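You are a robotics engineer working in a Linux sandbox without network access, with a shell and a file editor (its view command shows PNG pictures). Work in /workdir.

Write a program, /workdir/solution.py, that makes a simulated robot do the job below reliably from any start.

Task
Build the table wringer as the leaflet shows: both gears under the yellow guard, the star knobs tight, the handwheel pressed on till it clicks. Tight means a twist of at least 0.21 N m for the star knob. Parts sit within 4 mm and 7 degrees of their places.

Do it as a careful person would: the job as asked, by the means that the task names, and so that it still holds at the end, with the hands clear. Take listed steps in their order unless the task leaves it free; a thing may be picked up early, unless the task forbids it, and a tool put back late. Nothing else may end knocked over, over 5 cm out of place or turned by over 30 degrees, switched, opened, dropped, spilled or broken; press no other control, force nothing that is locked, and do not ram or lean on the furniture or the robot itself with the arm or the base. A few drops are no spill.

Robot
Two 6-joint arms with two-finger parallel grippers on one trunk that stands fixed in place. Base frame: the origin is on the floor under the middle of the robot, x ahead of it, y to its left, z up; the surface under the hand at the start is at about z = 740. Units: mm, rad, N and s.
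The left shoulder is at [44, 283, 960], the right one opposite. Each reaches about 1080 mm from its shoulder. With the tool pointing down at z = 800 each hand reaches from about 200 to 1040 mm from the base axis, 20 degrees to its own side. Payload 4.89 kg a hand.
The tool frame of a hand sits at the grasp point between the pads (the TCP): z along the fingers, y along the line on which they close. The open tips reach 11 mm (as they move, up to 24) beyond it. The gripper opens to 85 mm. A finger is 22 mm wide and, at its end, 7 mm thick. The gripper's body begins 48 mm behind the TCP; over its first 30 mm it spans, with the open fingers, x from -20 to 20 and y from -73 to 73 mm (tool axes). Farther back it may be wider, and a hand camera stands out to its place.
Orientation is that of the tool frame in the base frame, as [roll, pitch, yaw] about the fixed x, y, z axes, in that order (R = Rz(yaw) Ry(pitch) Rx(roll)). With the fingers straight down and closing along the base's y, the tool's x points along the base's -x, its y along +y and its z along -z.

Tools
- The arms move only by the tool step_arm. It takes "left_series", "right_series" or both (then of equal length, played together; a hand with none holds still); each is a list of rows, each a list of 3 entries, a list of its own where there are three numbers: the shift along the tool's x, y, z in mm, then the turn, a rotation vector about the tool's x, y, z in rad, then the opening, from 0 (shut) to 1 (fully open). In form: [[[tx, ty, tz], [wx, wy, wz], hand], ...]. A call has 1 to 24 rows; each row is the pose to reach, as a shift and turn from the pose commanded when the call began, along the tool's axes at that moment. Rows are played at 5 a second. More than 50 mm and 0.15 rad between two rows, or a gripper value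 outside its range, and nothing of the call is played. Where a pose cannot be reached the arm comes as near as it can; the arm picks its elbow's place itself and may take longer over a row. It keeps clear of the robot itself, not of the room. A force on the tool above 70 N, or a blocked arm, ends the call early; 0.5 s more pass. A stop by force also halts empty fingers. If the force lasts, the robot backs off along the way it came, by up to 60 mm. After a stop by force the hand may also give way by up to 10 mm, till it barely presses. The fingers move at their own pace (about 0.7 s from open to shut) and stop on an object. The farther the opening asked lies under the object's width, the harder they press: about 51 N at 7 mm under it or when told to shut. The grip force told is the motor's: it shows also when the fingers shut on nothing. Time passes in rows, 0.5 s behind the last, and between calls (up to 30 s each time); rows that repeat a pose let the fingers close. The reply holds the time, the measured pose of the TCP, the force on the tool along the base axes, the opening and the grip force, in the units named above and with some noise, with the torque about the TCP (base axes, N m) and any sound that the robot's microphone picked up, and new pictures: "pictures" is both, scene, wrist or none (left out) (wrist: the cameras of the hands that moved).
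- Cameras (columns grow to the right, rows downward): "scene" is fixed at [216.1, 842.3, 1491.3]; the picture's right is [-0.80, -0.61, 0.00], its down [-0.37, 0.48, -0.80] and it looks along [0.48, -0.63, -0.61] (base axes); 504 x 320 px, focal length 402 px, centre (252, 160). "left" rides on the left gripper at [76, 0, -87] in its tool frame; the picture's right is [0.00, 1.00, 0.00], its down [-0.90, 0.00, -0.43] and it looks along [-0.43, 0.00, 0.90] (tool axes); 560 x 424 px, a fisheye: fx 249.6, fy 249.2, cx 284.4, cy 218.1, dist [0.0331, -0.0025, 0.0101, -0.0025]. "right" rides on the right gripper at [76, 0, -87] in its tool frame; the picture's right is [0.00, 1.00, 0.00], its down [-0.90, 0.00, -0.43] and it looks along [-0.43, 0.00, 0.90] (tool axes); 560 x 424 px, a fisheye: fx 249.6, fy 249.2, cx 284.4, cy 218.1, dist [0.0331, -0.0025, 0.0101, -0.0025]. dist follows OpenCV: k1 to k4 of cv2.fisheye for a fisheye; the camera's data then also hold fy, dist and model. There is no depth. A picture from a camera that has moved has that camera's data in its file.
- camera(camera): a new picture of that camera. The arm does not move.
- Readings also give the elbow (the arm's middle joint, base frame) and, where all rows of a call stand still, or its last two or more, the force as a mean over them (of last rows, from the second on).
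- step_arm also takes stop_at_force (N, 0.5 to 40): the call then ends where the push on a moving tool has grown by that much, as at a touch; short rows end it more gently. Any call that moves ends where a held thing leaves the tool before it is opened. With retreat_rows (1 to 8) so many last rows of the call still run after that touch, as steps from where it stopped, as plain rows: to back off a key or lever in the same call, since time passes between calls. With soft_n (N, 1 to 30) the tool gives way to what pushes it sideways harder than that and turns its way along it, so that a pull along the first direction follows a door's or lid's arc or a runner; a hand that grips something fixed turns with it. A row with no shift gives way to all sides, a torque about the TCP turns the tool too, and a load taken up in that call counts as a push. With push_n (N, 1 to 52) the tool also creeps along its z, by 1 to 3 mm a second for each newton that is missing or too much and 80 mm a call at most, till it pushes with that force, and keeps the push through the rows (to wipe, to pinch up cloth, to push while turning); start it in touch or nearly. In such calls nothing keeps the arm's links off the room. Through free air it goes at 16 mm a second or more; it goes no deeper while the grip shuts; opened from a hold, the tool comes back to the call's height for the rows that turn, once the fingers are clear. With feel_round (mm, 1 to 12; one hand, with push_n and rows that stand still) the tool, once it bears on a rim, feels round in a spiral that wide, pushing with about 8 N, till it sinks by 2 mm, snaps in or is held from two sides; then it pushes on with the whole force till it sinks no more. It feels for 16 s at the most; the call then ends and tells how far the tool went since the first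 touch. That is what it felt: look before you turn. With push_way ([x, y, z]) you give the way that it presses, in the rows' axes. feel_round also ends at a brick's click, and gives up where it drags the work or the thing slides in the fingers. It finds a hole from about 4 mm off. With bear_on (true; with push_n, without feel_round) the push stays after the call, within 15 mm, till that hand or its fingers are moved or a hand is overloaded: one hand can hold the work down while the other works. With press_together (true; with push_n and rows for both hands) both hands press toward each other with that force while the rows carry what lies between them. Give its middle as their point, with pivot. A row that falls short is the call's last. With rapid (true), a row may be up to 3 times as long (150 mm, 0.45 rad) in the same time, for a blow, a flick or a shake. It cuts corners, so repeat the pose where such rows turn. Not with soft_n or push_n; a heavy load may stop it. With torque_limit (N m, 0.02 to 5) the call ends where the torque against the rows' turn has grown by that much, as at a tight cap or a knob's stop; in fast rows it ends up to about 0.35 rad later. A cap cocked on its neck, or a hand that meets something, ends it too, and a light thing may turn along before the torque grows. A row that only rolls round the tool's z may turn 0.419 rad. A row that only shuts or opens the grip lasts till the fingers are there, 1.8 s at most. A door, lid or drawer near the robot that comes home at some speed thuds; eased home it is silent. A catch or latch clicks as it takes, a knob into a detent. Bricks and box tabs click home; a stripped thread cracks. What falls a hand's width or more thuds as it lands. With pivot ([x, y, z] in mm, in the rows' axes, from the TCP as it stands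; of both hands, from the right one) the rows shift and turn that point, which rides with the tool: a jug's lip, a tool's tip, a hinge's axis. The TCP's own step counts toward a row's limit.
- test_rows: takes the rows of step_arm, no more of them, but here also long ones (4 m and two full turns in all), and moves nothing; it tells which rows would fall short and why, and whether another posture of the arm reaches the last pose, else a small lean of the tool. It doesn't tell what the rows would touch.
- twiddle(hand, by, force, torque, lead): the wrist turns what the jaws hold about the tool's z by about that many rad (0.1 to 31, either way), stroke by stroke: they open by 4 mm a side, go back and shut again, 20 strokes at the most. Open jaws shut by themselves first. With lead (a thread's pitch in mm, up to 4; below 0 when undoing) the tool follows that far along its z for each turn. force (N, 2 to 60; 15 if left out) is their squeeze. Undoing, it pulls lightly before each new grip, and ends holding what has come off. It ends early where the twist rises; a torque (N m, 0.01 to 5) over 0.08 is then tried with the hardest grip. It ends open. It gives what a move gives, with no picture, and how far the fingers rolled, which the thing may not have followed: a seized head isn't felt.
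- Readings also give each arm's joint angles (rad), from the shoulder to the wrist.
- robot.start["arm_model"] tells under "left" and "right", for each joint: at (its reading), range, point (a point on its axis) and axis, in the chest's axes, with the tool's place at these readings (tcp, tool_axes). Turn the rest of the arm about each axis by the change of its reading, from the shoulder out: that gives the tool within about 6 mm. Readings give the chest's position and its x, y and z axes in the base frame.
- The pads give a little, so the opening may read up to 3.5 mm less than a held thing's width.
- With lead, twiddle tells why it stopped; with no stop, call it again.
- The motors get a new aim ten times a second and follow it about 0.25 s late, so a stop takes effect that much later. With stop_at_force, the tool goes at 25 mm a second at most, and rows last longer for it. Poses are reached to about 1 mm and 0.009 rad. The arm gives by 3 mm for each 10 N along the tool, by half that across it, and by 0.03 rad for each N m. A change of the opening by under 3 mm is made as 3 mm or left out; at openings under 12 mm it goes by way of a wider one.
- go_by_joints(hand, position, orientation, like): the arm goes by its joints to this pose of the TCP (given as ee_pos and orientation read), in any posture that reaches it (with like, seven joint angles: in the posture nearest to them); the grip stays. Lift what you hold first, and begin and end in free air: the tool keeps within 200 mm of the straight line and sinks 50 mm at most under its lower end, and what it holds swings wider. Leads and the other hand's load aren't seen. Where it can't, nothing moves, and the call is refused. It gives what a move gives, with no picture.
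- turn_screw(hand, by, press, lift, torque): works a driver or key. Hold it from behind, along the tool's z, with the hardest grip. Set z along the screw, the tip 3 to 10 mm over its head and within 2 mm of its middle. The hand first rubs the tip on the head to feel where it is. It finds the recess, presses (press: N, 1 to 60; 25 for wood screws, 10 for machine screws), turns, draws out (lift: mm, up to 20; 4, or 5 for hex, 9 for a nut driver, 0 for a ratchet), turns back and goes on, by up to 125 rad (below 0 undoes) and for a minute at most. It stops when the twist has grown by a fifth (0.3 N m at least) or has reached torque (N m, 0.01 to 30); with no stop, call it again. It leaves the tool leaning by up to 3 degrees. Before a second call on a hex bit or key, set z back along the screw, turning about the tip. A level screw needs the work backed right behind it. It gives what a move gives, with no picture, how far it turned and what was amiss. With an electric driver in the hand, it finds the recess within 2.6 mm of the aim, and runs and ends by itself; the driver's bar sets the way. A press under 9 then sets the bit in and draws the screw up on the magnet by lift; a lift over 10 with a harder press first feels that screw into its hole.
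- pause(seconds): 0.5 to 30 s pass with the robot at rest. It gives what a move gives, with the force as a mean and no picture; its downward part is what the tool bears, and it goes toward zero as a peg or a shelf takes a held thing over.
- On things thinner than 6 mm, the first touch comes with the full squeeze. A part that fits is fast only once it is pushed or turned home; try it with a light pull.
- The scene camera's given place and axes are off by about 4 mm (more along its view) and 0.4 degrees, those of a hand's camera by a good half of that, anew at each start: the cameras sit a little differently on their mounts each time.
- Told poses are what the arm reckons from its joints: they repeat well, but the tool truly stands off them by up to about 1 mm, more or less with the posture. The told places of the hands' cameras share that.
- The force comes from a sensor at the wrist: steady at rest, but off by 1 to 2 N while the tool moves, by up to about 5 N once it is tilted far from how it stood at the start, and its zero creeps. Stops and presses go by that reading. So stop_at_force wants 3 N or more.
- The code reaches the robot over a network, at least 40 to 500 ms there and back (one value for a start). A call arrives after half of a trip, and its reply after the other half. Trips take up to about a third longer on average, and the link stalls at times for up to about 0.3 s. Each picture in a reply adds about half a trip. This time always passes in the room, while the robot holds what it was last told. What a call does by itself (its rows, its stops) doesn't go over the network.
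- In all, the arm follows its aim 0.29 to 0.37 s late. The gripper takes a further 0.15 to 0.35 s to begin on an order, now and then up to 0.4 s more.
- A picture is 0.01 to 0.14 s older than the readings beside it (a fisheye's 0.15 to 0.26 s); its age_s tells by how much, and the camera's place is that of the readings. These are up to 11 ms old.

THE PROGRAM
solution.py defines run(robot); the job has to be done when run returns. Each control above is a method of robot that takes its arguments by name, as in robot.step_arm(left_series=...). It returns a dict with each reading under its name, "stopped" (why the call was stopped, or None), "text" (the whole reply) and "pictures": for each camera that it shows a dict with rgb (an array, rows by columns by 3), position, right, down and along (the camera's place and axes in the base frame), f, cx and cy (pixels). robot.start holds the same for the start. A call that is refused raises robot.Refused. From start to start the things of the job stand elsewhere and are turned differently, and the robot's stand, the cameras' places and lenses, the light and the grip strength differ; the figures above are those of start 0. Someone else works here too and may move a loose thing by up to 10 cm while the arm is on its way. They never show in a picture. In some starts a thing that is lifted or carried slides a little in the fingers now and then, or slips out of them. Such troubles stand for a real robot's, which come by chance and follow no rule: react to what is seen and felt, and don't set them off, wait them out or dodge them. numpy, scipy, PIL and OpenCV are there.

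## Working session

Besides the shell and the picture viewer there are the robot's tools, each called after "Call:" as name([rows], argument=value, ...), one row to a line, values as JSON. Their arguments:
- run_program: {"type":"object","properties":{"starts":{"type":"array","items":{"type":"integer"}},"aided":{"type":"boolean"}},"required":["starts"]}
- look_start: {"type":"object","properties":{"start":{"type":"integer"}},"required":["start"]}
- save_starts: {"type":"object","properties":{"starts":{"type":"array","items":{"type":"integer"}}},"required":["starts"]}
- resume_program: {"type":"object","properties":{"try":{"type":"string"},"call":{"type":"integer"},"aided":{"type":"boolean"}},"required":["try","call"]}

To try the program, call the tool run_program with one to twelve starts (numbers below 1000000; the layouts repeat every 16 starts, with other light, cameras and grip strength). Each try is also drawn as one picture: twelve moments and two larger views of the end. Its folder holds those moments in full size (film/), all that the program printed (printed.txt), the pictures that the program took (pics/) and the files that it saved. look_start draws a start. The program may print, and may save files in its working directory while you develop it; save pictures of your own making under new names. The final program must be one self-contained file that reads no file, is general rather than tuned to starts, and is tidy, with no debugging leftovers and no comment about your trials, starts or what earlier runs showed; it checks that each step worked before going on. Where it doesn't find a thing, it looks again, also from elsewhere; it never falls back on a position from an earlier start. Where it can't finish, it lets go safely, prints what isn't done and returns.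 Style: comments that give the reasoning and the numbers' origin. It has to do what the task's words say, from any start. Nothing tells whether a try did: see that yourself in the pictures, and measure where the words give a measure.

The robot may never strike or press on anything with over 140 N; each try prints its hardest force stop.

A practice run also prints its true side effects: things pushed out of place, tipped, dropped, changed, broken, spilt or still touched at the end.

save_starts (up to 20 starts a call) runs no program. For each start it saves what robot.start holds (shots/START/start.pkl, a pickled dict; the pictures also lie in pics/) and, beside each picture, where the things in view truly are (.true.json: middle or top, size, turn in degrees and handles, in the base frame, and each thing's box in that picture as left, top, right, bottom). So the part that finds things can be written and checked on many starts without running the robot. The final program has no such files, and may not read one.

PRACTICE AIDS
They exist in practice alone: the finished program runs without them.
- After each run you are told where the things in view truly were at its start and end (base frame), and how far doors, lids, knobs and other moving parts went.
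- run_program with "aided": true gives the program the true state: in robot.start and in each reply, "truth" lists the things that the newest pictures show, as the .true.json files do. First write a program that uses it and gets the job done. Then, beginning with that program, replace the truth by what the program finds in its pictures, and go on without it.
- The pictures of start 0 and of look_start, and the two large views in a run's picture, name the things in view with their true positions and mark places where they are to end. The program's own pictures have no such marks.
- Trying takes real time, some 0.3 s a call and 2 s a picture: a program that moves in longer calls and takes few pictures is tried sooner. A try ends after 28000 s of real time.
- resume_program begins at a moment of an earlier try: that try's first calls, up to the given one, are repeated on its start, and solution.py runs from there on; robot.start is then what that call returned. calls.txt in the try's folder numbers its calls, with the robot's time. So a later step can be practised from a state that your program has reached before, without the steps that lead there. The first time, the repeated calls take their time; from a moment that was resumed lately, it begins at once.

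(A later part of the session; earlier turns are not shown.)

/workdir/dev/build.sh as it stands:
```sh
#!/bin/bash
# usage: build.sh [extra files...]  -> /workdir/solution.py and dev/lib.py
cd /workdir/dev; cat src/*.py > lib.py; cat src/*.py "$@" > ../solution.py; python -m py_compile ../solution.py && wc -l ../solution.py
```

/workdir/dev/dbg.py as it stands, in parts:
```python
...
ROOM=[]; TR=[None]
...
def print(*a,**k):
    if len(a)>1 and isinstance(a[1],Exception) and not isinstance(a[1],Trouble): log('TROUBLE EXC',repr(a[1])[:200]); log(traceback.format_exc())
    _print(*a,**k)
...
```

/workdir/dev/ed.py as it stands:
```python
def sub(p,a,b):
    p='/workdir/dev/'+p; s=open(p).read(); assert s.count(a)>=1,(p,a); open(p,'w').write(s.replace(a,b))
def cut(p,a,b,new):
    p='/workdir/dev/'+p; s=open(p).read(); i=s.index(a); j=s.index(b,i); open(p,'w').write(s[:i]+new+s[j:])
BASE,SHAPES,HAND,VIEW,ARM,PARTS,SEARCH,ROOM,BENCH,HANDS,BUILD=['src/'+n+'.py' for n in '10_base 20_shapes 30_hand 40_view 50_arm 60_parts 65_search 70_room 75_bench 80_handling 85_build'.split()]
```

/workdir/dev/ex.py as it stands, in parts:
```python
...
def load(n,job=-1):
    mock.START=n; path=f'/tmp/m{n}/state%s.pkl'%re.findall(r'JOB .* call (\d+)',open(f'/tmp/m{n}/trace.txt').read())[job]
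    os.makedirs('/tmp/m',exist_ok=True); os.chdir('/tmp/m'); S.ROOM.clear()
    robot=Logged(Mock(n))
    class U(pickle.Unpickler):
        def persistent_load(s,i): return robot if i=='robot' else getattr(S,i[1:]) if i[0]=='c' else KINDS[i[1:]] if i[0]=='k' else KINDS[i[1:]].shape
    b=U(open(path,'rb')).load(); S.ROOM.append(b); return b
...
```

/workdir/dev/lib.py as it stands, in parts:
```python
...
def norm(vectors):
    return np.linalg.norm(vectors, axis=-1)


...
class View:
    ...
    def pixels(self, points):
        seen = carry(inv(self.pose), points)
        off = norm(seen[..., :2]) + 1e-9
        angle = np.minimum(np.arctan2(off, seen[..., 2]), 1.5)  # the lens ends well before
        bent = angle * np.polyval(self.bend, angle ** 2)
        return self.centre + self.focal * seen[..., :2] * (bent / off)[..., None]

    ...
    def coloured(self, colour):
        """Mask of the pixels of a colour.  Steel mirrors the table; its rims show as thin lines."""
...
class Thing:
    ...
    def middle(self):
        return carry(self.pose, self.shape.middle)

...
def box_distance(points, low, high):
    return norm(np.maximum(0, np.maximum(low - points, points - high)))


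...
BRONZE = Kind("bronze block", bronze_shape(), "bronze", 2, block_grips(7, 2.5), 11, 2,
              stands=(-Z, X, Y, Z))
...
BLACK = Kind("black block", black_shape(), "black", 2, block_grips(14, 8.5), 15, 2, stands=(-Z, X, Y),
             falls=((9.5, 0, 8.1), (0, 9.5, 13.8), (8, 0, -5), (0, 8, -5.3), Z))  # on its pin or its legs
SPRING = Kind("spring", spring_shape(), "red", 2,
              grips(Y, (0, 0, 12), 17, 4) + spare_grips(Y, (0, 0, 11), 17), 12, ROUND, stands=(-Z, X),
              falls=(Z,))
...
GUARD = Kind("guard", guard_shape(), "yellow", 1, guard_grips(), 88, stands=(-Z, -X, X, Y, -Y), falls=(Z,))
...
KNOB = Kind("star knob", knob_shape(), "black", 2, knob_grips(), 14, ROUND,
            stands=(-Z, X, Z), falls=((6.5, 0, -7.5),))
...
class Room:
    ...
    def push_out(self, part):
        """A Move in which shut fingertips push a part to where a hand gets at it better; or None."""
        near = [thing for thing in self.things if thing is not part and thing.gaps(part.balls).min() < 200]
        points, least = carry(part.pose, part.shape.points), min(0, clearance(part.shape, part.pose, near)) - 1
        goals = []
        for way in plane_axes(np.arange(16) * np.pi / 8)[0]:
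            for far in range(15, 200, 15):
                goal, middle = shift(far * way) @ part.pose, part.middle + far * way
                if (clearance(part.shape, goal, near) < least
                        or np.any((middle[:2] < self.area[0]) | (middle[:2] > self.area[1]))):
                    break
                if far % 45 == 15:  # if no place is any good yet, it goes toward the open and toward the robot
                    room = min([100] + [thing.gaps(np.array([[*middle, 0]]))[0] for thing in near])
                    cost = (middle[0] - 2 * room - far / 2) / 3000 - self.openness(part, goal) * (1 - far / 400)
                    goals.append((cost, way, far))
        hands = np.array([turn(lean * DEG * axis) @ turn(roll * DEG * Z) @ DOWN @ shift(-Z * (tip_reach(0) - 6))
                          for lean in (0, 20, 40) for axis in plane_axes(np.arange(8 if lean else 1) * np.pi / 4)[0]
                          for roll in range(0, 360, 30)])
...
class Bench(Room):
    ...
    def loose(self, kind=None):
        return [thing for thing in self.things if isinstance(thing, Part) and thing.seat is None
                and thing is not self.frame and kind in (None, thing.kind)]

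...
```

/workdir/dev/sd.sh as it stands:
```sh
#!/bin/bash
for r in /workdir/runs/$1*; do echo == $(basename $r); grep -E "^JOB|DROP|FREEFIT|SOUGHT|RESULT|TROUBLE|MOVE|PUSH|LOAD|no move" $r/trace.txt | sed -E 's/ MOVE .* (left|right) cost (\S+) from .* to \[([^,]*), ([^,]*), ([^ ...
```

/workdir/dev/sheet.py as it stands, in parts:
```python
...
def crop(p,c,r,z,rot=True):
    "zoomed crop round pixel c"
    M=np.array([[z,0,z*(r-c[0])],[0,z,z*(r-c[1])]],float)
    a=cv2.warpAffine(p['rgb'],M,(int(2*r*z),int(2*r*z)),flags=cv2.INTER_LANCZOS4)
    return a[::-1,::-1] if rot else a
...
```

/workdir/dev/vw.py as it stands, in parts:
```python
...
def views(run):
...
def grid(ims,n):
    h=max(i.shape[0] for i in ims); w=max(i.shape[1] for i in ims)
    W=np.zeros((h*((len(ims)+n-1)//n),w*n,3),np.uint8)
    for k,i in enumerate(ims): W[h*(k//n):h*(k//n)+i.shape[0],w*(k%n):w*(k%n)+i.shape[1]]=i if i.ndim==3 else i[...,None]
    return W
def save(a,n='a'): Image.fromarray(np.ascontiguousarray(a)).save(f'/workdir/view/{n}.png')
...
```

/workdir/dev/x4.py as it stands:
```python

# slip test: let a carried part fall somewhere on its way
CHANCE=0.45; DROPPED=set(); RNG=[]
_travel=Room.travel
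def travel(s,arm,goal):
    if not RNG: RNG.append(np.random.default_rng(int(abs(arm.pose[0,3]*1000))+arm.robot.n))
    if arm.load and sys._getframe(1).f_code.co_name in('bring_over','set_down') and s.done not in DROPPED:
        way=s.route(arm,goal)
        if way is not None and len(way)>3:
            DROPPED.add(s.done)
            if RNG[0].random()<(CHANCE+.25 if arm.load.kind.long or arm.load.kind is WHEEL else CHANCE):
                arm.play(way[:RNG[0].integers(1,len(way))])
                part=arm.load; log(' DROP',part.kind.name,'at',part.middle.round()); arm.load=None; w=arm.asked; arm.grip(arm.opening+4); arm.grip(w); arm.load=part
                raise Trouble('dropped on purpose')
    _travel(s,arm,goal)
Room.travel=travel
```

```bash
cd /workdir/runs; for r in 02[5-9]* 03*; do [ -f $r/trace.txt ] && grep -q "^JOB 0" $r/trace.txt && { echo -n "$r: "; awk '/^JOB/{j=$2} /^TROUBLE/ && !/on purpose|EXC|no grip/ {printf "J%s %s; ", j, substr($0,9,42)}' $r/trace.txt | cut -c1-250; echo " [last $(grep ^JOB $r/trace.txt | tail -1 | cut -d' ' -f2)]"; }; done | sed ':a;N;$!ba;s/\n \[/ [/g'
```

```text
025_start0: J11 the guard does not go in; J11 no guard was found; J11 no guard was found; J11 no guard was found; J11 no guard was found;  [last 11]
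025_start13: J1 no free way for the left arm; J2 the fingers missed the bronze block; J15 the feed board fell from between the hands; J15 no feed board was found; J15 no feed board was found; J15 no feed board was found; J15 no feed board was found;  [last 15]
025_start2: J1 the frame is not where it was; J5 the cream roller did not come up with the ; J16 the feed board fell from between the hands;  [last 16]
025_start5: J1 a drip pan is in the frame's way; J1 a drip pan is in the frame's way; J1 a drip pan is in the frame's way; J1 a drip pan is in the frame's way; J1 a drip pan is in the frame's way;  [last 1]
028_start0: J12 the top bar slipped out of the hand; J12 no top bar was found;  [last 12]
028_start13: J13 the hand was stopped at the star knob: sto;  [last 13]
028_start2: J2 the fingers missed the bronze block; J6 the blue roller slipped out of the hand; J9 the spring slipped out of the hand; J15 the feed board fell from between the hands;  [last 15]
028_start5: J0 no frame was found; J0 no frame was found; J0 no frame was found; J0 no frame was found; J0 no frame was found;  [last 0]
030_start33: J2 the fingers missed the bronze block;  [last 15]
030_start35:  [last 18]
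030_start36:  [last 18]
030_start37: J4 the drip pan slipped out of the hand;  [last 4]
030_start38: J13 the star knob does not sit in the hand as ; J17 the handwheel slipped out of the hand;  [last 18]
030_start39: J9 the spring slipped out of the hand; J10 the spring does not go in;  [last 18]
030_start40: J4 no free way for the left arm; J4 no free way for the left arm; J4 no free way for the left arm; J4 no free way for the left arm; J4 no free way for the left arm;  [last 4]
030_start41:  [last 18]
031_start42: J0 the bronze block slipped out of the hand; J0 the bronze block met something as it was p; J0 the star knob met something as it was put ; J0 no free way for the right arm; J0 no free way for the right arm; J0 no free way for the right arm;  [last 0]
031_start43: J0 the star knob slipped out of the hand; J0 the guard was not found again; J0 the guard was not found again; J0 the guard was not found again; J0 the bronze block slipped out of the hand; J0 the bronze block met something as it was p; J0 the black b [last 0]
032_start34: J3 the fingers missed the bronze block; J9 the spring slipped out of the hand;  [last 18]
032_start49:  [last 18]
032_start53: J8 the fingers missed the black block; J10 the spring does not go in;  [last 10]
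032_start56: J2 the fingers missed the bronze block; J3 the fingers missed the bronze block;  [last 3]
033_start44: J3 the bronze block is not where it was; J7 the black block was not found again; J8 the black block is not where it was;  [last 8]
033_start45: J4 the drip pan was not found again; J4 the drip pan was not found again; J4 the drip pan was not found again; J4 the drip pan is not where it was; J4 the drip pan was not found again; J4 the drip pan is not where it was;  [last 4]
033_start46: J7 the fingers missed the black block; J17 the handwheel was not found again; J17 the handwheel is not where it was; J17 the handwheel was not found again; J17 the handwheel is not where it was; J17 the handwheel was not found again; J17 the handwhee [last 17]
033_start47: J4 the drip pan was not found again; J4 the drip pan was not found again; J4 the drip pan was not found again; J4 the drip pan was not found again; J4 the drip pan was not found again;  [last 4]
035_start58: J9 the fingers missed the spring;  [last 18]
035_start59:  [last 18]
035_start60:  [last 18]
035_start61: J5 the cream roller does not sit in the hand ; J9 the fingers missed the spring;  [last 18]
035_start62: J3 the bronze block slipped out of the hand; J3 the fingers missed the bronze block;  [last 18]
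035_start63: J3 the bronze block slipped out of the hand;  [last 3]
039_start64: J3 the bronze block slipped out of the hand;  [last 4]
039_start65: J4 the star knob was not found again; J4 the star knob was not found again;  [last 4]
039_start66: J2 the fingers missed the bronze block;  [last 3]
039_start67:  [last 4]
```

```bash
cd /workdir/dev; cat > t.py <<'E'
from ex import *
rng=np.random.default_rng(0); tot=[]
for n in range(16):
    b=load(n,2); D=[]
    for p in b.loose():
        if p.kind in(BRONZE,BLACK,SPRING,KNOB,GUARD):
            a=rng.uniform(0,2*np.pi,2000); q=p.middle[:2]+np.c_[np.cos(a),np.sin(a)]*rng.uniform(40,100,(2000,1))
            d=np.min([norm(q-arm.foot[:2]) for arm in b.arms],0)
            D.append((round(min(norm(p.middle[:2]-arm.foot[:2]) for arm in b.arms)),p.kind.name[:5])); tot.append([(d>t).mean() for t in(1030,1050,1070,1090,1110)])
    print(n,sorted(D)[-3:])
print(np.mean(tot,0)*100, b.left.ranges)
E
python t.py; grep -h -B3 -A12 "fingers missed" ../runs/03[2-5]*/trace.txt | grep -E "MOVE|SOUGHT" | head; for r in 030_start33 032_start34 032_start53 032_start56 033_start46 035_start58 035_start61; do awk '/ MOVE /{m=$0} /fingers missed/{f=1; print substr(m,1,75)} f&&/SOUGHT|FOUND/{print substr($0,1,90); f=0}' ../runs/$r/trace.txt; done
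```

```text
0 [(836, 'sprin'), (895, 'bronz'), (977, 'guard')]
1 [(821, 'bronz'), (836, 'sprin'), (854, 'black')]
2 [(748, 'star '), (752, 'black'), (1015, 'bronz')]
3 [(804, 'star '), (826, 'guard'), (917, 'black')]
4 [(758, 'bronz'), (765, 'guard'), (954, 'star ')]
5 [(744, 'guard'), (749, 'sprin'), (799, 'black')]
6 [(828, 'star '), (925, 'guard'), (987, 'sprin')]
7 [(771, 'star '), (868, 'bronz'), (948, 'guard')]
8 [(763, 'guard'), (771, 'bronz'), (829, 'sprin')]
9 [(769, 'black'), (834, 'bronz'), (850, 'bronz')]
10 [(701, 'sprin'), (820, 'bronz'), (907, 'guard')]
11 [(886, 'bronz'), (921, 'sprin'), (928, 'guard')]
12 [(743, 'sprin'), (779, 'bronz'), (1053, 'guard')]
13 [(788, 'bronz'), (948, 'guard'), (1037, 'bronz')]
14 [(786, 'bronz'), (850, 'bronz'), (852, 'guard')]
15 [(855, 'sprin'), (977, 'guard'), (1023, 'bronz')]
[1.85 1.2  0.7  0.37 0.14] [[-2.97  2.97]
 [-1.66  1.95]
 [ 0.03  2.86]
 [-1.15  4.76]
 [-2.97  2.97]
 [-3.05  3.05]]
 SOUGHT bronze block mid [827.9 505.1 741.6] up [-0.05  0.04 -1.  ] tilt 176 | err [-0.1  0.1 -8.4] tilt 0
 SOUGHT spring mid [802.9 198.3 749.8] up [-0. -0.  1.] tilt 0 | err [-1.1 -0.7 -0.2] tilt 0
 MOVE bronze block left cost 4.0 from [859.0, 615.5, 740.0, 0.0, 0.0, 127.1
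 FOUND bronze block [840.2, 525.1, 740.0, 0.0, 0.0, 126.9] views 4
 MOVE bronze block left cost 4.2 from [774.4, 238.3, 740.0, 0.0, -0.0, 33.6
 SOUGHT bronze block mid [839.7 218.6 750. ] up [-0. -0.  1.] tilt 0 | err [-0.3 -0.4 -0. 
 MOVE black block right cost 1.6 from [733.2, -418.1, 740.0, 0.0, -0.0, 33.
 SOUGHT spring mid [960.5 455.  748.1] up [-0.01  0.01  1.  ] tilt 0 | err [ 0.5 -1.  -1.9
 MOVE bronze block left cost 4.1 from [747.0, 459.7, 740.0, 0.0, 0.0, 13.5]
 SOUGHT bronze block mid [827.9 505.1 741.6] up [-0.05  0.04 -1.  ] tilt 176 | err [-0.1  
 MOVE bronze block left cost 5.7 from [706.2, 477.1, 752.0, 35.2, -84.9, 35
 SOUGHT bronze block mid [1132.1 -214.2  804.2] up [-0.99  0.03 -0.15] tilt 99 | err [ 231
 MOVE black block right cost 1.1 from [668.8, -490.7, 740.0, -0.0, -0.0, 11
 SOUGHT black block mid [ 706.9 -427.7  754.2] up [0. 0. 1.] tilt 0 | err [1.9 0.3 0.2] ti
 MOVE spring left cost 1.6 from [735.9, 238.6, 740.0, 0.0, 0.0, 28.8] to [8
 SOUGHT spring mid [802.9 198.3 749.8] up [-0. -0.  1.] tilt 0 | err [-1.1 -0.7 -0.2] tilt
 MOVE spring left cost 1.6 from [687.2, 230.5, 740.0, 0.0, 0.0, -1.1] to [8
 SOUGHT spring mid [730.6 310.5 749.8] up [ 0. -0. -1.] tilt 180 | err [ 0.6  0.5 -0.2] ti
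```

```bash
cd /workdir/dev; cat > e.py <<'E'
from ed import *
sub(ROOM,"""                        or np.any((middle[:2] < self.area[0]) | (middle[:2] > self.area[1]))):""","""                        or box_distance(middle[:2], *self.area) > box_distance(part.middle[:2], *self.area)):""")
E
python e.py; ./build.sh dbg.py x4.py
```

```text
2721 ../solution.py
```

Call:
run_program(starts=[64,65,67,68,69,70], aided=true)

```text
start 64: the program ran to its end; ended at 1451 s after 501 calls; force stops 0; side effects: none; picture: runs/040_start64/film.png
truly, at the start (base frame, mm): wringer frame middle [876.0, 39.0, 827.0], turned -100.0 degrees; drip pan middle [845.0, 375.0, 748.0], turned 0.0 degrees; bronze bearing block middle [936.0, 238.0, 750.0], turned -153.0 degrees; black pressure block middle [608.0, -162.0, 754.0], turned -177.0 degrees; red spring middle [883.0, 270.0, 750.0], turned 54.0 degrees; bronze bearing block middle [650.0, 353.0, 750.0], turned -89.0 degrees; black pressure block middle [654.0, -281.0, 754.0], turned -84.0 degrees; red spring middle [682.0, 399.0, 750.0], turned 148.0 degrees; cream roller middle [701.0, 6.0, 766.0], turned 1.0 degrees; blue roller middle [637.0, 19.0, 766.0], turned 1.0 degrees; feed board middle [885.0, -272.0, 756.0], turned 13.0 degrees; feed board middle [906.0, -360.0, 756.0], turned 13.0 degrees; yellow gear guard middle [1034.0, 342.0, 784.0], turned -46.0 degrees; top bar middle [814.0, 554.0, 746.0], turned 109.0 degrees; star knob middle [648.0, 205.0, 749.0], turned -12.0 degrees; star knob middle [814.0, 261.0, 749.0], turned 115.0 degrees
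truly, at the end (base frame, mm): wringer frame middle [831.0, 40.0, 827.0], turned -91.0 degrees; drip pan middle [830.0, 27.0, 762.0], turned 89.0 degrees; bronze bearing block middle [829.0, -89.0, 786.0], turned -91.0 degrees; black pressure block middle [832.0, 141.0, 863.0], turned -91.0 degrees; red spring middle [873.0, 157.0, 764.0], turned 41.0 degrees; bronze bearing block middle [832.0, 141.0, 786.0], turned -91.0 degrees; black pressure block middle [829.0, -89.0, 863.0], turned -91.0 degrees; red spring middle [833.0, 141.0, 879.0], turned 134.0 degrees; cream roller middle [830.0, 22.0, 804.0], turned -1.0 degrees; blue roller middle [830.0, 38.0, 840.0], turned -1.0 degrees; feed board middle [885.0, -272.0, 756.0], turned 13.0 degrees; feed board middle [906.0, -360.0, 756.0], turned 13.0 degrees; yellow gear guard middle [1034.0, 342.0, 784.0], turned -46.0 degrees; top bar middle [814.0, 554.0, 746.0], turned 109.0 degrees; star knob middle [648.0, 205.0, 749.0], turned -12.0 degrees; star knob middle [814.0, 261.0, 749.0], turned 115.0 degrees
Trouble: dropped on purpose
Trouble: dropped on purpose
Trouble: dropped on purpose
Trouble: dropped on purpose
Trouble: dropped on purpose
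Trouble: no grip brings a spring to its place
Trouble: no grip brings a spring to its place
Trouble: no grip brings a spring to its place
Trouble: no grip brings a spring to its place
Trouble: no grip brings a spring to its place
Not done: spring call 500
jobs done 10 of 19

start 65: the program ran to its end; ended at 3717 s after 1192 calls; force stops 0; side effects: none; picture: runs/040_start65/film.png
truly, at the start (base frame, mm): wringer frame middle [947.0, 87.0, 827.0], turned -84.0 degrees; drip pan middle [911.0, 349.0, 748.0], turned -2.0 degrees; bronze bearing block middle [858.0, 614.0, 750.0], turned 127.0 degrees; black pressure block middle [738.0, -425.0, 754.0], turned -90.0 degrees; red spring middle [884.0, 274.0, 750.0], turned 158.0 degrees; bronze bearing block middle [682.0, 223.0, 750.0], turned -94.0 degrees; black pressure block middle [870.0, -148.0, 754.0], turned -165.0 degrees; red spring middle [801.0, 285.0, 750.0], turned -180.0 degrees; cream roller middle [796.0, 14.0, 766.0], turned 5.0 degrees; blue roller middle [731.0, 23.0, 766.0], turned 5.0 degrees; feed board middle [1024.0, -293.0, 756.0], turned -35.0 degrees; feed board middle [972.0, -367.0, 756.0], turned -35.0 degrees; yellow gear guard middle [782.0, 209.0, 784.0], turned 115.0 degrees; top bar middle [956.0, 475.0, 746.0], turned 6.0 degrees; star knob middle [737.0, 307.0, 749.0], turned 77.0 degrees; star knob middle [778.0, 480.0, 749.0], turned -175.0 degrees
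truly, at the end (base frame, mm): wringer frame middle [913.0, 90.0, 827.0], turned -83.0 degrees; drip pan middle [914.0, 75.0, 762.0], turned -83.0 degrees; black pressure block middle [1052.0, 397.0, 752.0], turned -21.0 degrees; red spring middle [884.0, 274.0, 750.0], turned 158.0 degrees; bronze bearing block middle [901.0, 190.0, 786.0], turned -83.0 degrees; black pressure block middle [653.0, 49.0, 754.0], turned -2.0 degrees; red spring middle [738.0, 288.0, 750.0], turned 18.0 degrees; cream roller middle [915.0, 74.0, 804.0], turned -173.0 degrees; blue roller middle [913.0, 85.0, 840.0], turned -173.0 degrees; feed board middle [1024.0, -293.0, 756.0], turned -35.0 degrees; feed board middle [972.0, -367.0, 756.0], turned -35.0 degrees; yellow gear guard middle [688.0, 360.0, 784.0], turned 150.0 degrees; top bar middle [956.0, 475.0, 746.0], turned 7.0 degrees; star knob middle [711.0, 323.0, 749.0], turned 79.0 degrees; star knob middle [778.0, 480.0, 749.0], turned -175.0 degrees; red handwheel middle [798.0, -261.0, 793.0], turned -167.0 degrees
Trouble: dropped on purpose
Trouble: the fingers missed the bronze block
Trouble: dropped on purpose
Trouble: dropped on purpose
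Trouble: dropped on purpose
Trouble: dropped on purpose
Trouble: dropped on purpose
Trouble: the black block was not found again
Trouble: the black block slipped out of the hand
Trouble: the black block was not found again
Trouble: the black block was not found again
Trouble: the black block is not where it was
Trouble: the black block was not found again
Trouble: the black block was not found again
Trouble: the black block is not where it was
Trouble: the black block was not found again
Trouble: the black block was not found again
Trouble: the black block is not where it was
Trouble: the black block was not found again
Trouble: the black block was not found again
Trouble: the black block is not where it was
Not done: black block call 1191
jobs done 7 of 19

start 67: the program ran to its end; ended at 4788 s after 1430 calls; force stops 0; side effects: none; picture: runs/040_start67/film.png
truly, at the start (base frame, mm): wringer frame middle [923.0, 6.0, 827.0], turned -107.0 degrees; drip pan middle [1007.0, 275.0, 748.0], turned 177.0 degrees; bronze bearing block middle [654.0, 156.0, 750.0], turned 164.0 degrees; black pressure block middle [958.0, -236.0, 754.0], turned -141.0 degrees; red spring middle [709.0, 497.0, 750.0], turned 7.0 degrees; bronze bearing block middle [653.0, 348.0, 750.0], turned -42.0 degrees; black pressure block middle [635.0, -380.0, 754.0], turned 153.0 degrees; red spring middle [716.0, 262.0, 750.0], turned -119.0 degrees; cream roller middle [726.0, -39.0, 766.0], turned -1.0 degrees; blue roller middle [662.0, -24.0, 766.0], turned -1.0 degrees; feed board middle [773.0, -365.0, 756.0], turned 27.0 degrees; feed board middle [813.0, -445.0, 756.0], turned 27.0 degrees; yellow gear guard middle [860.0, 215.0, 784.0], turned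 -137.0 degrees; top bar middle [908.0, 398.0, 746.0], turned 2.0 degrees; star knob middle [725.0, 435.0, 749.0], turned -20.0 degrees; star knob middle [855.0, 543.0, 749.0], turned 5.0 degrees
truly, at the end (base frame, mm): wringer frame middle [853.0, 16.0, 827.0], turned -92.0 degrees; drip pan middle [852.0, 0.0, 762.0], turned 88.0 degrees; bronze bearing block middle [856.0, 116.0, 786.0], turned 88.0 degrees; black pressure block middle [849.0, -115.0, 863.0], turned 88.0 degrees; red spring middle [847.0, -114.0, 878.0], turned -51.0 degrees; bronze bearing block middle [849.0, -115.0, 786.0], turned 88.0 degrees; black pressure block middle [855.0, 116.0, 863.0], turned 88.0 degrees; red spring middle [854.0, 116.0, 878.0], turned -117.0 degrees; cream roller middle [852.0, -2.0, 804.0], turned 178.0 degrees; blue roller middle [854.0, 11.0, 840.0], turned 178.0 degrees; feed board middle [915.0, 0.0, 818.0], turned 89.0 degrees; feed board middle [732.0, -49.0, 744.0], turned 94.0 degrees; yellow gear guard middle [857.0, 141.0, 822.0], turned -92.0 degrees; top bar middle [852.0, 1.0, 896.0], turned -92.0 degrees; star knob middle [828.0, -114.0, 911.0], turned 41.0 degrees; star knob middle [877.0, 115.0, 911.0], turned 2.0 degrees
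Trouble: dropped on purpose
Trouble: the star knob was not found again
Trouble: the star knob is not where it was
Trouble: the star knob was not found again
Trouble: the star knob is not where it was
Trouble: dropped on purpose
Trouble: dropped on purpose
Trouble: dropped on purpose
Trouble: dropped on purpose
Trouble: dropped on purpose
Trouble: dropped on purpose
Trouble: dropped on purpose
Trouble: no grip brings a feed board to its place
Trouble: no grip brings a feed board to its place
Trouble: no grip brings a feed board to its place
Trouble: no grip brings a feed board to its place
Trouble: no grip brings a feed board to its place
Trouble: no grip brings a feed board to its place
Not done: near feed board call 1429
jobs done 16 of 19

start 68: the program ran to its end; ended at 2313 s after 806 calls; force stops 0; side effects: none; picture: runs/040_start68/film.png
truly, at the start (base frame, mm): wringer frame middle [895.0, 31.0, 827.0], turned -99.0 degrees; drip pan middle [961.0, 342.0, 748.0], turned 177.0 degrees; bronze bearing block middle [735.0, 399.0, 750.0], turned 171.0 degrees; black pressure block middle [630.0, -407.0, 754.0], turned -43.0 degrees; red spring middle [733.0, 256.0, 750.0], turned 53.0 degrees; bronze bearing block middle [814.0, 340.0, 750.0], turned -141.0 degrees; black pressure block middle [701.0, -410.0, 754.0], turned 72.0 degrees; red spring middle [649.0, 347.0, 750.0], turned -118.0 degrees; cream roller middle [729.0, 39.0, 766.0], turned 10.0 degrees; blue roller middle [663.0, 42.0, 766.0], turned 10.0 degrees; feed board middle [896.0, -251.0, 756.0], turned 20.0 degrees; feed board middle [927.0, -335.0, 756.0], turned 20.0 degrees; yellow gear guard middle [809.0, 265.0, 784.0], turned 151.0 degrees; top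 bar middle [781.0, 526.0, 746.0], turned 26.0 degrees; star knob middle [669.0, 260.0, 749.0], turned -27.0 degrees; star knob middle [1014.0, 415.0, 749.0], turned -14.0 degrees
truly, at the end (base frame, mm): wringer frame middle [861.0, 66.0, 827.0], turned -91.0 degrees; drip pan middle [861.0, 51.0, 762.0], turned 89.0 degrees; bronze bearing block middle [863.0, 166.0, 786.0], turned 88.0 degrees; black pressure block middle [864.0, 166.0, 864.0], turned -91.0 degrees; red spring middle [733.0, 256.0, 750.0], turned 53.0 degrees; bronze bearing block middle [858.0, -64.0, 786.0], turned -92.0 degrees; black pressure block middle [921.0, -100.0, 758.0], turned 139.0 degrees; red spring middle [649.0, 347.0, 750.0], turned -118.0 degrees; cream roller middle [860.0, 49.0, 805.0], turned -1.0 degrees; blue roller middle [861.0, 63.0, 841.0], turned 0.0 degrees; feed board middle [896.0, -251.0, 756.0], turned 20.0 degrees; feed board middle [927.0, -335.0, 756.0], turned 20.0 degrees; yellow gear guard middle [795.0, 263.0, 784.0], turned 155.0 degrees; top bar middle [781.0, 526.0, 746.0], turned 26.0 degrees; star knob middle [669.0, 260.0, 749.0], turned -27.0 degrees; star knob middle [1014.0, 415.0, 749.0], turned -14.0 degrees
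Trouble: dropped on purpose
Trouble: the fingers missed the bronze block
Trouble: dropped on purpose
Trouble: dropped on purpose
Trouble: dropped on purpose
Trouble: the black block was not found again
Trouble: the black block is not where it was
Trouble: the black block was not found again
Trouble: the black block is not where it was
Trouble: the black block was not found again
Trouble: the black block is not where it was
Trouble: the black block was not found again
Trouble: the black block is not where it was
Trouble: the black block was not found again
Trouble: the black block is not where it was
Trouble: the black block was not found again
Trouble: the black block is not where it was
Not done: black block call 805
jobs done 8 of 19

start 69: the program ran to its end; ended at 3787 s after 1535 calls; force stops 0; side effects: tw pan was dropped, not set down; tw bar was dropped, not set down; tw board1 was dropped, not set down; tw seat2 was dropped, not set down; picture: runs/040_start69/film.png
truly, at the start (base frame, mm): wringer frame middle [989.0, -66.0, 827.0], turned -99.0 degrees; drip pan middle [969.0, 232.0, 748.0], turned 18.0 degrees; bronze bearing block middle [850.0, -30.0, 750.0], turned 38.0 degrees; black pressure block middle [846.0, -152.0, 754.0], turned 94.0 degrees; red spring middle [862.0, 120.0, 750.0], turned -12.0 degrees; bronze bearing block middle [725.0, 402.0, 750.0], turned 169.0 degrees; black pressure block middle [733.0, -419.0, 754.0], turned 34.0 degrees; red spring middle [957.0, 124.0, 750.0], turned -35.0 degrees; cream roller middle [765.0, -4.0, 766.0], turned -11.0 degrees; blue roller middle [704.0, 21.0, 766.0], turned -11.0 degrees; feed board middle [957.0, -347.0, 756.0], turned -9.0 degrees; feed board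 middle [943.0, -436.0, 756.0], turned -9.0 degrees; yellow gear guard middle [804.0, 453.0, 784.0], turned 109.0 degrees; top bar middle [915.0, 360.0, 746.0], turned -4.0 degrees; star knob middle [693.0, 214.0, 749.0], turned 23.0 degrees; star knob middle [668.0, 408.0, 749.0], turned -34.0 degrees
truly, at the end (base frame, mm): wringer frame middle [903.0, 40.0, 827.0], turned -92.0 degrees; drip pan middle [901.0, 26.0, 762.0], turned 88.0 degrees; bronze bearing block middle [906.0, 141.0, 786.0], turned 88.0 degrees; black pressure block middle [906.0, 141.0, 863.0], turned 88.0 degrees; red spring middle [906.0, 140.0, 878.0], turned 133.0 degrees; black pressure block middle [899.0, -89.0, 863.0], turned -92.0 degrees; red spring middle [899.0, -89.0, 879.0], turned -51.0 degrees; cream roller middle [902.0, 24.0, 804.0], turned -2.0 degrees; blue roller middle [902.0, 37.0, 840.0], turned 178.0 degrees; feed board middle [839.0, 27.0, 818.0], turned 88.0 degrees; feed board middle [964.0, 23.0, 818.0], turned 88.0 degrees; yellow gear guard middle [906.0, 166.0, 822.0], turned -91.0 degrees; top bar middle [902.0, 25.0, 896.0], turned -92.0 degrees; star knob middle [877.0, -89.0, 911.0], turned 54.0 degrees; star knob middle [927.0, 140.0, 911.0], turned -23.0 degrees; red handwheel middle [898.0, -136.0, 804.0], turned 178.0 degrees
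Trouble: dropped on purpose
Trouble: the spring slipped out of the hand
Trouble: the fingers missed the spring
Trouble: dropped on purpose
Trouble: the bronze block slipped out of the hand
Trouble: the bronze block slipped out of the hand
Trouble: the bronze block does not go in
Trouble: the bronze block does not go in
Trouble: dropped on purpose
Trouble: dropped on purpose
Trouble: the blue roller is not where it was
Trouble: dropped on purpose
Trouble: dropped on purpose
Trouble: the black block slipped out of the hand
Trouble: dropped on purpose
Trouble: dropped on purpose
Trouble: dropped on purpose
Trouble: dropped on purpose
Trouble: dropped on purpose
Trouble: dropped on purpose
Trouble: dropped on purpose
Trouble: dropped on purpose
jobs done 19 of 19

start 70: the program ran to its end; ended at 2109 s after 915 calls; force stops 0; side effects: none; picture: runs/040_start70/film.png
truly, at the start (base frame, mm): wringer frame middle [928.0, 6.0, 827.0], turned -77.0 degrees; drip pan middle [817.0, 352.0, 748.0], turned -6.0 degrees; bronze bearing block middle [774.0, 523.0, 750.0], turned 114.0 degrees; black pressure block middle [651.0, -454.0, 754.0], turned -123.0 degrees; red spring middle [655.0, 257.0, 750.0], turned 24.0 degrees; bronze bearing block middle [703.0, 251.0, 750.0], turned -155.0 degrees; black pressure block middle [728.0, -377.0, 754.0], turned 114.0 degrees; red spring middle [1022.0, 196.0, 750.0], turned -163.0 degrees; cream roller middle [731.0, 26.0, 766.0], turned 11.0 degrees; blue roller middle [666.0, 27.0, 766.0], turned 11.0 degrees; feed board middle [922.0, -310.0, 756.0], turned -9.0 degrees; feed board middle [908.0, -399.0, 756.0], turned -9.0 degrees; yellow gear guard middle [943.0, 267.0, 784.0], turned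 -28.0 degrees; top bar middle [749.0, 441.0, 746.0], turned 2.0 degrees; star knob middle [871.0, 589.0, 749.0], turned 140.0 degrees; star knob middle [684.0, 522.0, 749.0], turned 58.0 degrees
truly, at the end (base frame, mm): wringer frame middle [861.0, 92.0, 827.0], turned -90.0 degrees; drip pan middle [860.0, 77.0, 762.0], turned 90.0 degrees; bronze bearing block middle [861.0, 192.0, 786.0], turned 90.0 degrees; black pressure block middle [861.0, 191.0, 863.0], turned -90.0 degrees; red spring middle [860.0, 192.0, 878.0], turned 46.0 degrees; black pressure block middle [860.0, -38.0, 863.0], turned 90.0 degrees; red spring middle [860.0, -37.0, 878.0], turned -125.0 degrees; cream roller middle [862.0, 75.0, 804.0], turned 0.0 degrees; blue roller middle [860.0, 88.0, 840.0], turned 0.0 degrees; feed board middle [924.0, 76.0, 818.0], turned 90.0 degrees; feed board middle [798.0, 77.0, 818.0], turned 90.0 degrees; yellow gear guard middle [861.0, 218.0, 822.0], turned -90.0 degrees; top bar middle [862.0, 77.0, 896.0], turned 90.0 degrees; star knob middle [883.0, 192.0, 911.0], turned 127.0 degrees; star knob middle [839.0, -38.0, 911.0], turned 83.0 degrees; red handwheel middle [861.0, -84.0, 804.0], turned 0.0 degrees
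Trouble: dropped on purpose
Trouble: the fingers missed the bronze block
Trouble: dropped on purpose
Trouble: dropped on purpose
Trouble: dropped on purpose
Trouble: dropped on purpose
Trouble: the guard met something as it was put down
Trouble: dropped on purpose
Trouble: the star knob slipped out of the hand
Trouble: dropped on purpose
Trouble: dropped on purpose
jobs done 19 of 19
```

```bash
cd /workdir/dev; ./sd.sh 040_start64 | tail -22; ./sd.sh 040_start68 | awk '/JOB 8/,0' | head -30; cat vw.py
```

```text
 DROP spring at [884. 165. 943.]
TROUBLE dropped on purpose
 FREEFIT 9 guesses [398, 400, 402] 0.85 at [885. 165. 764.] up [0. 0. 1.] 3s
 SOUGHT mid [884.7 165.1 764. ] up [0. 0. 1.] tilt 0 | err [-0.3 0.1 -0. ] tilt 0
 PUSH spring left cost 0.28 from [885. 165. 764.] by [-11. -11. 0.] lean 40
 FREEFIT 2 guesses [411, 413, 416] 0.72 at [873. 157. 764.] up [0. 0. 1.] 2s
 SOUGHT mid [873.1 157.1 764. ] up [0. 0. 1.] tilt 0 | err [ 0.1 0.1 -0. ] tilt 0
TROUBLE no grip brings a spring to its place
 FREEFIT 7 guesses [429, 431, 434] 0.06 at [1059. 73. 748.] up [-0.87 0.5 0. ] 3s
 FREEFIT 8 guesses [436, 439] 0.11 at [1100. -68. 748.] up [-0.71 -0.71 0. ] 2s
 FREEFIT 1 guesses [441, 443, 446] 0.74 at [873. 157. 764.] up [0. 0. 1.] 1s
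 SOUGHT mid [873. 157.1 764. ] up [0. 0. 1.] tilt 0 | err [-0. 0.1 -0. ] tilt 0
TROUBLE no grip brings a spring to its place
 FREEFIT 1 guesses [459, 461, 464] 0.75 at [873. 157. 764.] up [-0. -0. 1.] 1s
 SOUGHT mid [872.9 157.2 764. ] up [-0. -0. 1.] tilt 0 | err [-0.1 0.2 -0. ] tilt 0
TROUBLE no grip brings a spring to its place
 FREEFIT 1 guesses [477, 479, 482] 0.72 at [873. 157. 764.] up [ 0. -0. -1.] 1s
 SOUGHT mid [872.8 157.4 764. ] up [ 0. -0. -1.] tilt 180 | err [-0.2 0.4 -0. ] tilt 0
TROUBLE no grip brings a spring to its place
 FREEFIT 1 guesses [495, 497, 500] 0.81 at [873. 157. 764.] up [-0. -0. 1.] 1s
 SOUGHT mid [873.2 157. 764. ] up [-0. -0. 1.] tilt 0 | err [ 0.2 0. -0. ] tilt 0
TROUBLE no grip brings a spring to its place
JOB 8 black block call 428 t 1112.1 cpu 312
 mv right 1.1 ->858.0,-64.9,853.9 9 10
TROUBLE the black block is not where it was
 FREEFIT 49 guesses [442, 444, 446] 0.31 at [ 898. -294. 767.] up [ 0.84 -0.01 -0.54] 13s
 FREEFIT 49 guesses [448, 450, 452] 0.35 at [ 914. -104. 765.] up [-0.58 0.12 0.8 ] 11s
 FREEFIT 49 guesses [454, 456, 459] 0.22 at [ 930. -205. 768.] up [-0.97 -0.09 -0.21] 12s
 FREEFIT 48 guesses [479, 481, 483] 0.28 at [ 969. -269. 766.] up [0.96 0.17 0.2 ] 11s
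 FREEFIT 48 guesses [485, 487, 489] 0.37 at [ 899. -300. 760.] up [-0.76 0. -0.65] 11s
 FREEFIT 48 guesses [493, 495, 498] 0.31 at [ 942. -286. 761.] up [ 0.85 -0. 0.53] 11s
 FREEFIT 48 guesses [501, 504] 0.25 at [1103. -6. 758.] up [ 0. -0.83 0.55] 7s
TROUBLE the black block was not found again
 mv right 1.1 ->858.6,-64.2,853.9 9 10
TROUBLE the black block is not where it was
 FREEFIT 49 guesses [519, 521, 523] 0.37 at [ 906. -290. 766.] up [ 0.77 -0.05 -0.63] 12s
 FREEFIT 49 guesses [526, 528, 531] 0.36 at [ 921. -101. 752.] up [ 1. 0. -0.] 12s
 FREEFIT 49 guesses [533, 535, 538] 0.27 at [ 915. -100. 753.] up [-0.85 -0. 0.53] 12s
 FREEFIT 48 guesses [558, 560, 562] 0.17 at [ 970. -269. 764.] up [1. 0. 0.] 10s
 FREEFIT 48 guesses [564, 566, 568] 0.36 at [ 902. -299. 760.] up [-0.76 0. -0.65] 12s
 FREEFIT 48 guesses [572, 574, 576] 0.34 at [ 914. -284. 773.] up [-0.29 0.18 -0.94] 11s
 FREEFIT 48 guesses [578, 581] 0.04 at [1085. -8. 758.] up [0. 0.83 0.55] 7s
TROUBLE the black block was not found again
 mv right 1.6 ->859.2,-64.2,853.9 9 10
TROUBLE the black block is not where it was
 FREEFIT 49 guesses [596, 598, 600] 0.28 at [ 906. -295. 762.] up [-0.75 0.29 -0.6 ] 12s
 FREEFIT 49 guesses [602, 604, 606] 0.42 at [ 917. -103. 758.] up [ 0. -1. 0.] 10s
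 FREEFIT 49 guesses [608, 610, 613] 0.22 at [ 935. -202. 752.] up [ 1. -0. -0.] 11s
 FREEFIT 48 guesses [633, 635, 637] 0.26 at [ 844. -314. 768.] up [-0.94 0.35 0.02] 10s
 FREEFIT 48 guesses [639, 641, 643] 0.41 at [ 905. -299. 761.] up [ 0.45 -0.02 0.89] 11s
 FREEFIT 48 guesses [647, 650] 0.24 at [1106. -10. 752.] up [ 1. 0. -0.] 7s
TROUBLE the black block was not found again
# offline access to logged views of a run:  V=views('012_start13'); draw(V[i],[(shape,pose)])
import sys,pickle,glob,json; sys.path.insert(0,'/workdir')
from solution import *
from PIL import Image
class FakeArm: pass
def views(run):
    L=pickle.load(open(f'/workdir/runs/{run}/views.pkl','rb'))
    fs=[f for f in sorted(glob.glob(f'/workdir/runs/{run}/pics/*.png'),key=lambda f:int(f.split('/')[-1].split('_')[0])) if 'scene' not in f][-len(L):]
    out=[]
    for l,f in zip(L,fs):
        j=json.load(open(f[:-3]+'json')); j['rgb']=np.array(Image.open(f).convert('RGB'))
        a=FakeArm(); a.pose=l['tool']; a.opening=l['opening']; a.mount=l['mount']; a.side=l['side']
        v=View(j,a); v.log=l; v.call=l['call']; v.file=f; out.append(v)
    return out
def draw(v,items=(),z=2,rot=True,g=.8):
    a=cv2.resize((255*(v.rgb/255.)**g).astype(np.uint8),None,fx=z,fy=z,interpolation=cv2.INTER_CUBIC)
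    for sh,P in items:
        s=sh.outline(carry(inv(P),v.eye)); px=(v.pixels(carry(P,sh.points[s]))+.5)*z-.5
        for p in px.round().astype(int):
            if 0<=p[0]<a.shape[1] and 0<=p[1]<a.shape[0]: a[p[1],p[0]]=(255,0,255)
    return a[::-1,::-1] if rot else a
def grid(ims,n):
    h=max(i.shape[0] for i in ims); w=max(i.shape[1] for i in ims)
    W=np.zeros((h*((len(ims)+n-1)//n),w*n,3),np.uint8)
    for k,i in enumerate(ims): W[h*(k//n):h*(k//n)+i.shape[0],w*(k%n):w*(k%n)+i.shape[1]]=i if i.ndim==3 else i[...,None]
    return W
def save(a,n='a'): Image.fromarray(np.ascontiguousarray(a)).save(f'/workdir/view/{n}.png')
if __name__=='__main__':
    V=views(sys.argv[1]); cs=[int(c) for c in sys.argv[2].split(',')] if len(sys.argv)>2 else [v.call for v in V]
    print([v.call for v in V]); z=float(sys.argv[3]) if len(sys.argv)>3 else 1
    ims=[]
    for v in V:
        if v.call in cs:
            a=draw(v,[(KINDS[n].shape,P) for n,P in v.log['things']] if len(sys.argv)>4 else [],z).copy(); cv2.putText(a,str(v.call),(5,20),0,.7,(255,255,0),2); ims.append(a)
    save(grid(ims,int(3.4/z)))
```

```bash
cd /workdir/dev; cat > crop.py <<'E'
# crop.py run x,y,z calls [half] [colour]: close crops round a point (and the colour's mask)
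from vw import *
V=views(sys.argv[1]); p=np.array(eval(sys.argv[2]),float); cs=eval(sys.argv[3]+','); h=int(sys.argv[4]) if len(sys.argv)>4 else 45; ims=[];ms=[]
for v in V:
    if v.call in cs:
        c=v.pixels(p[None])[0]; f=lambda im:cv2.resize(cv2.getRectSubPix(im,(2*h,2*h),tuple(c.round())),(270,270),interpolation=cv2.INTER_CUBIC)[::-1,::-1].copy()
        a=f((255*(v.rgb/255.)**.65).astype(np.uint8)); cv2.putText(a,str(v.call),(5,20),0,.6,(255,255,0),1); ims.append(a)
        if len(sys.argv)>5: ms.append(f(255*np.uint8(np.dstack([v.coloured(k) for k in (sys.argv[5].split(',')*3)[:3]]))))
save(grid(ims+ms,len(ims) if ms else min(6,len(ims))))
E
python crop.py 040_start68 921,-100,758 448,450,452,602,604,606 45 black,green,black
```

```text
(no output)
```

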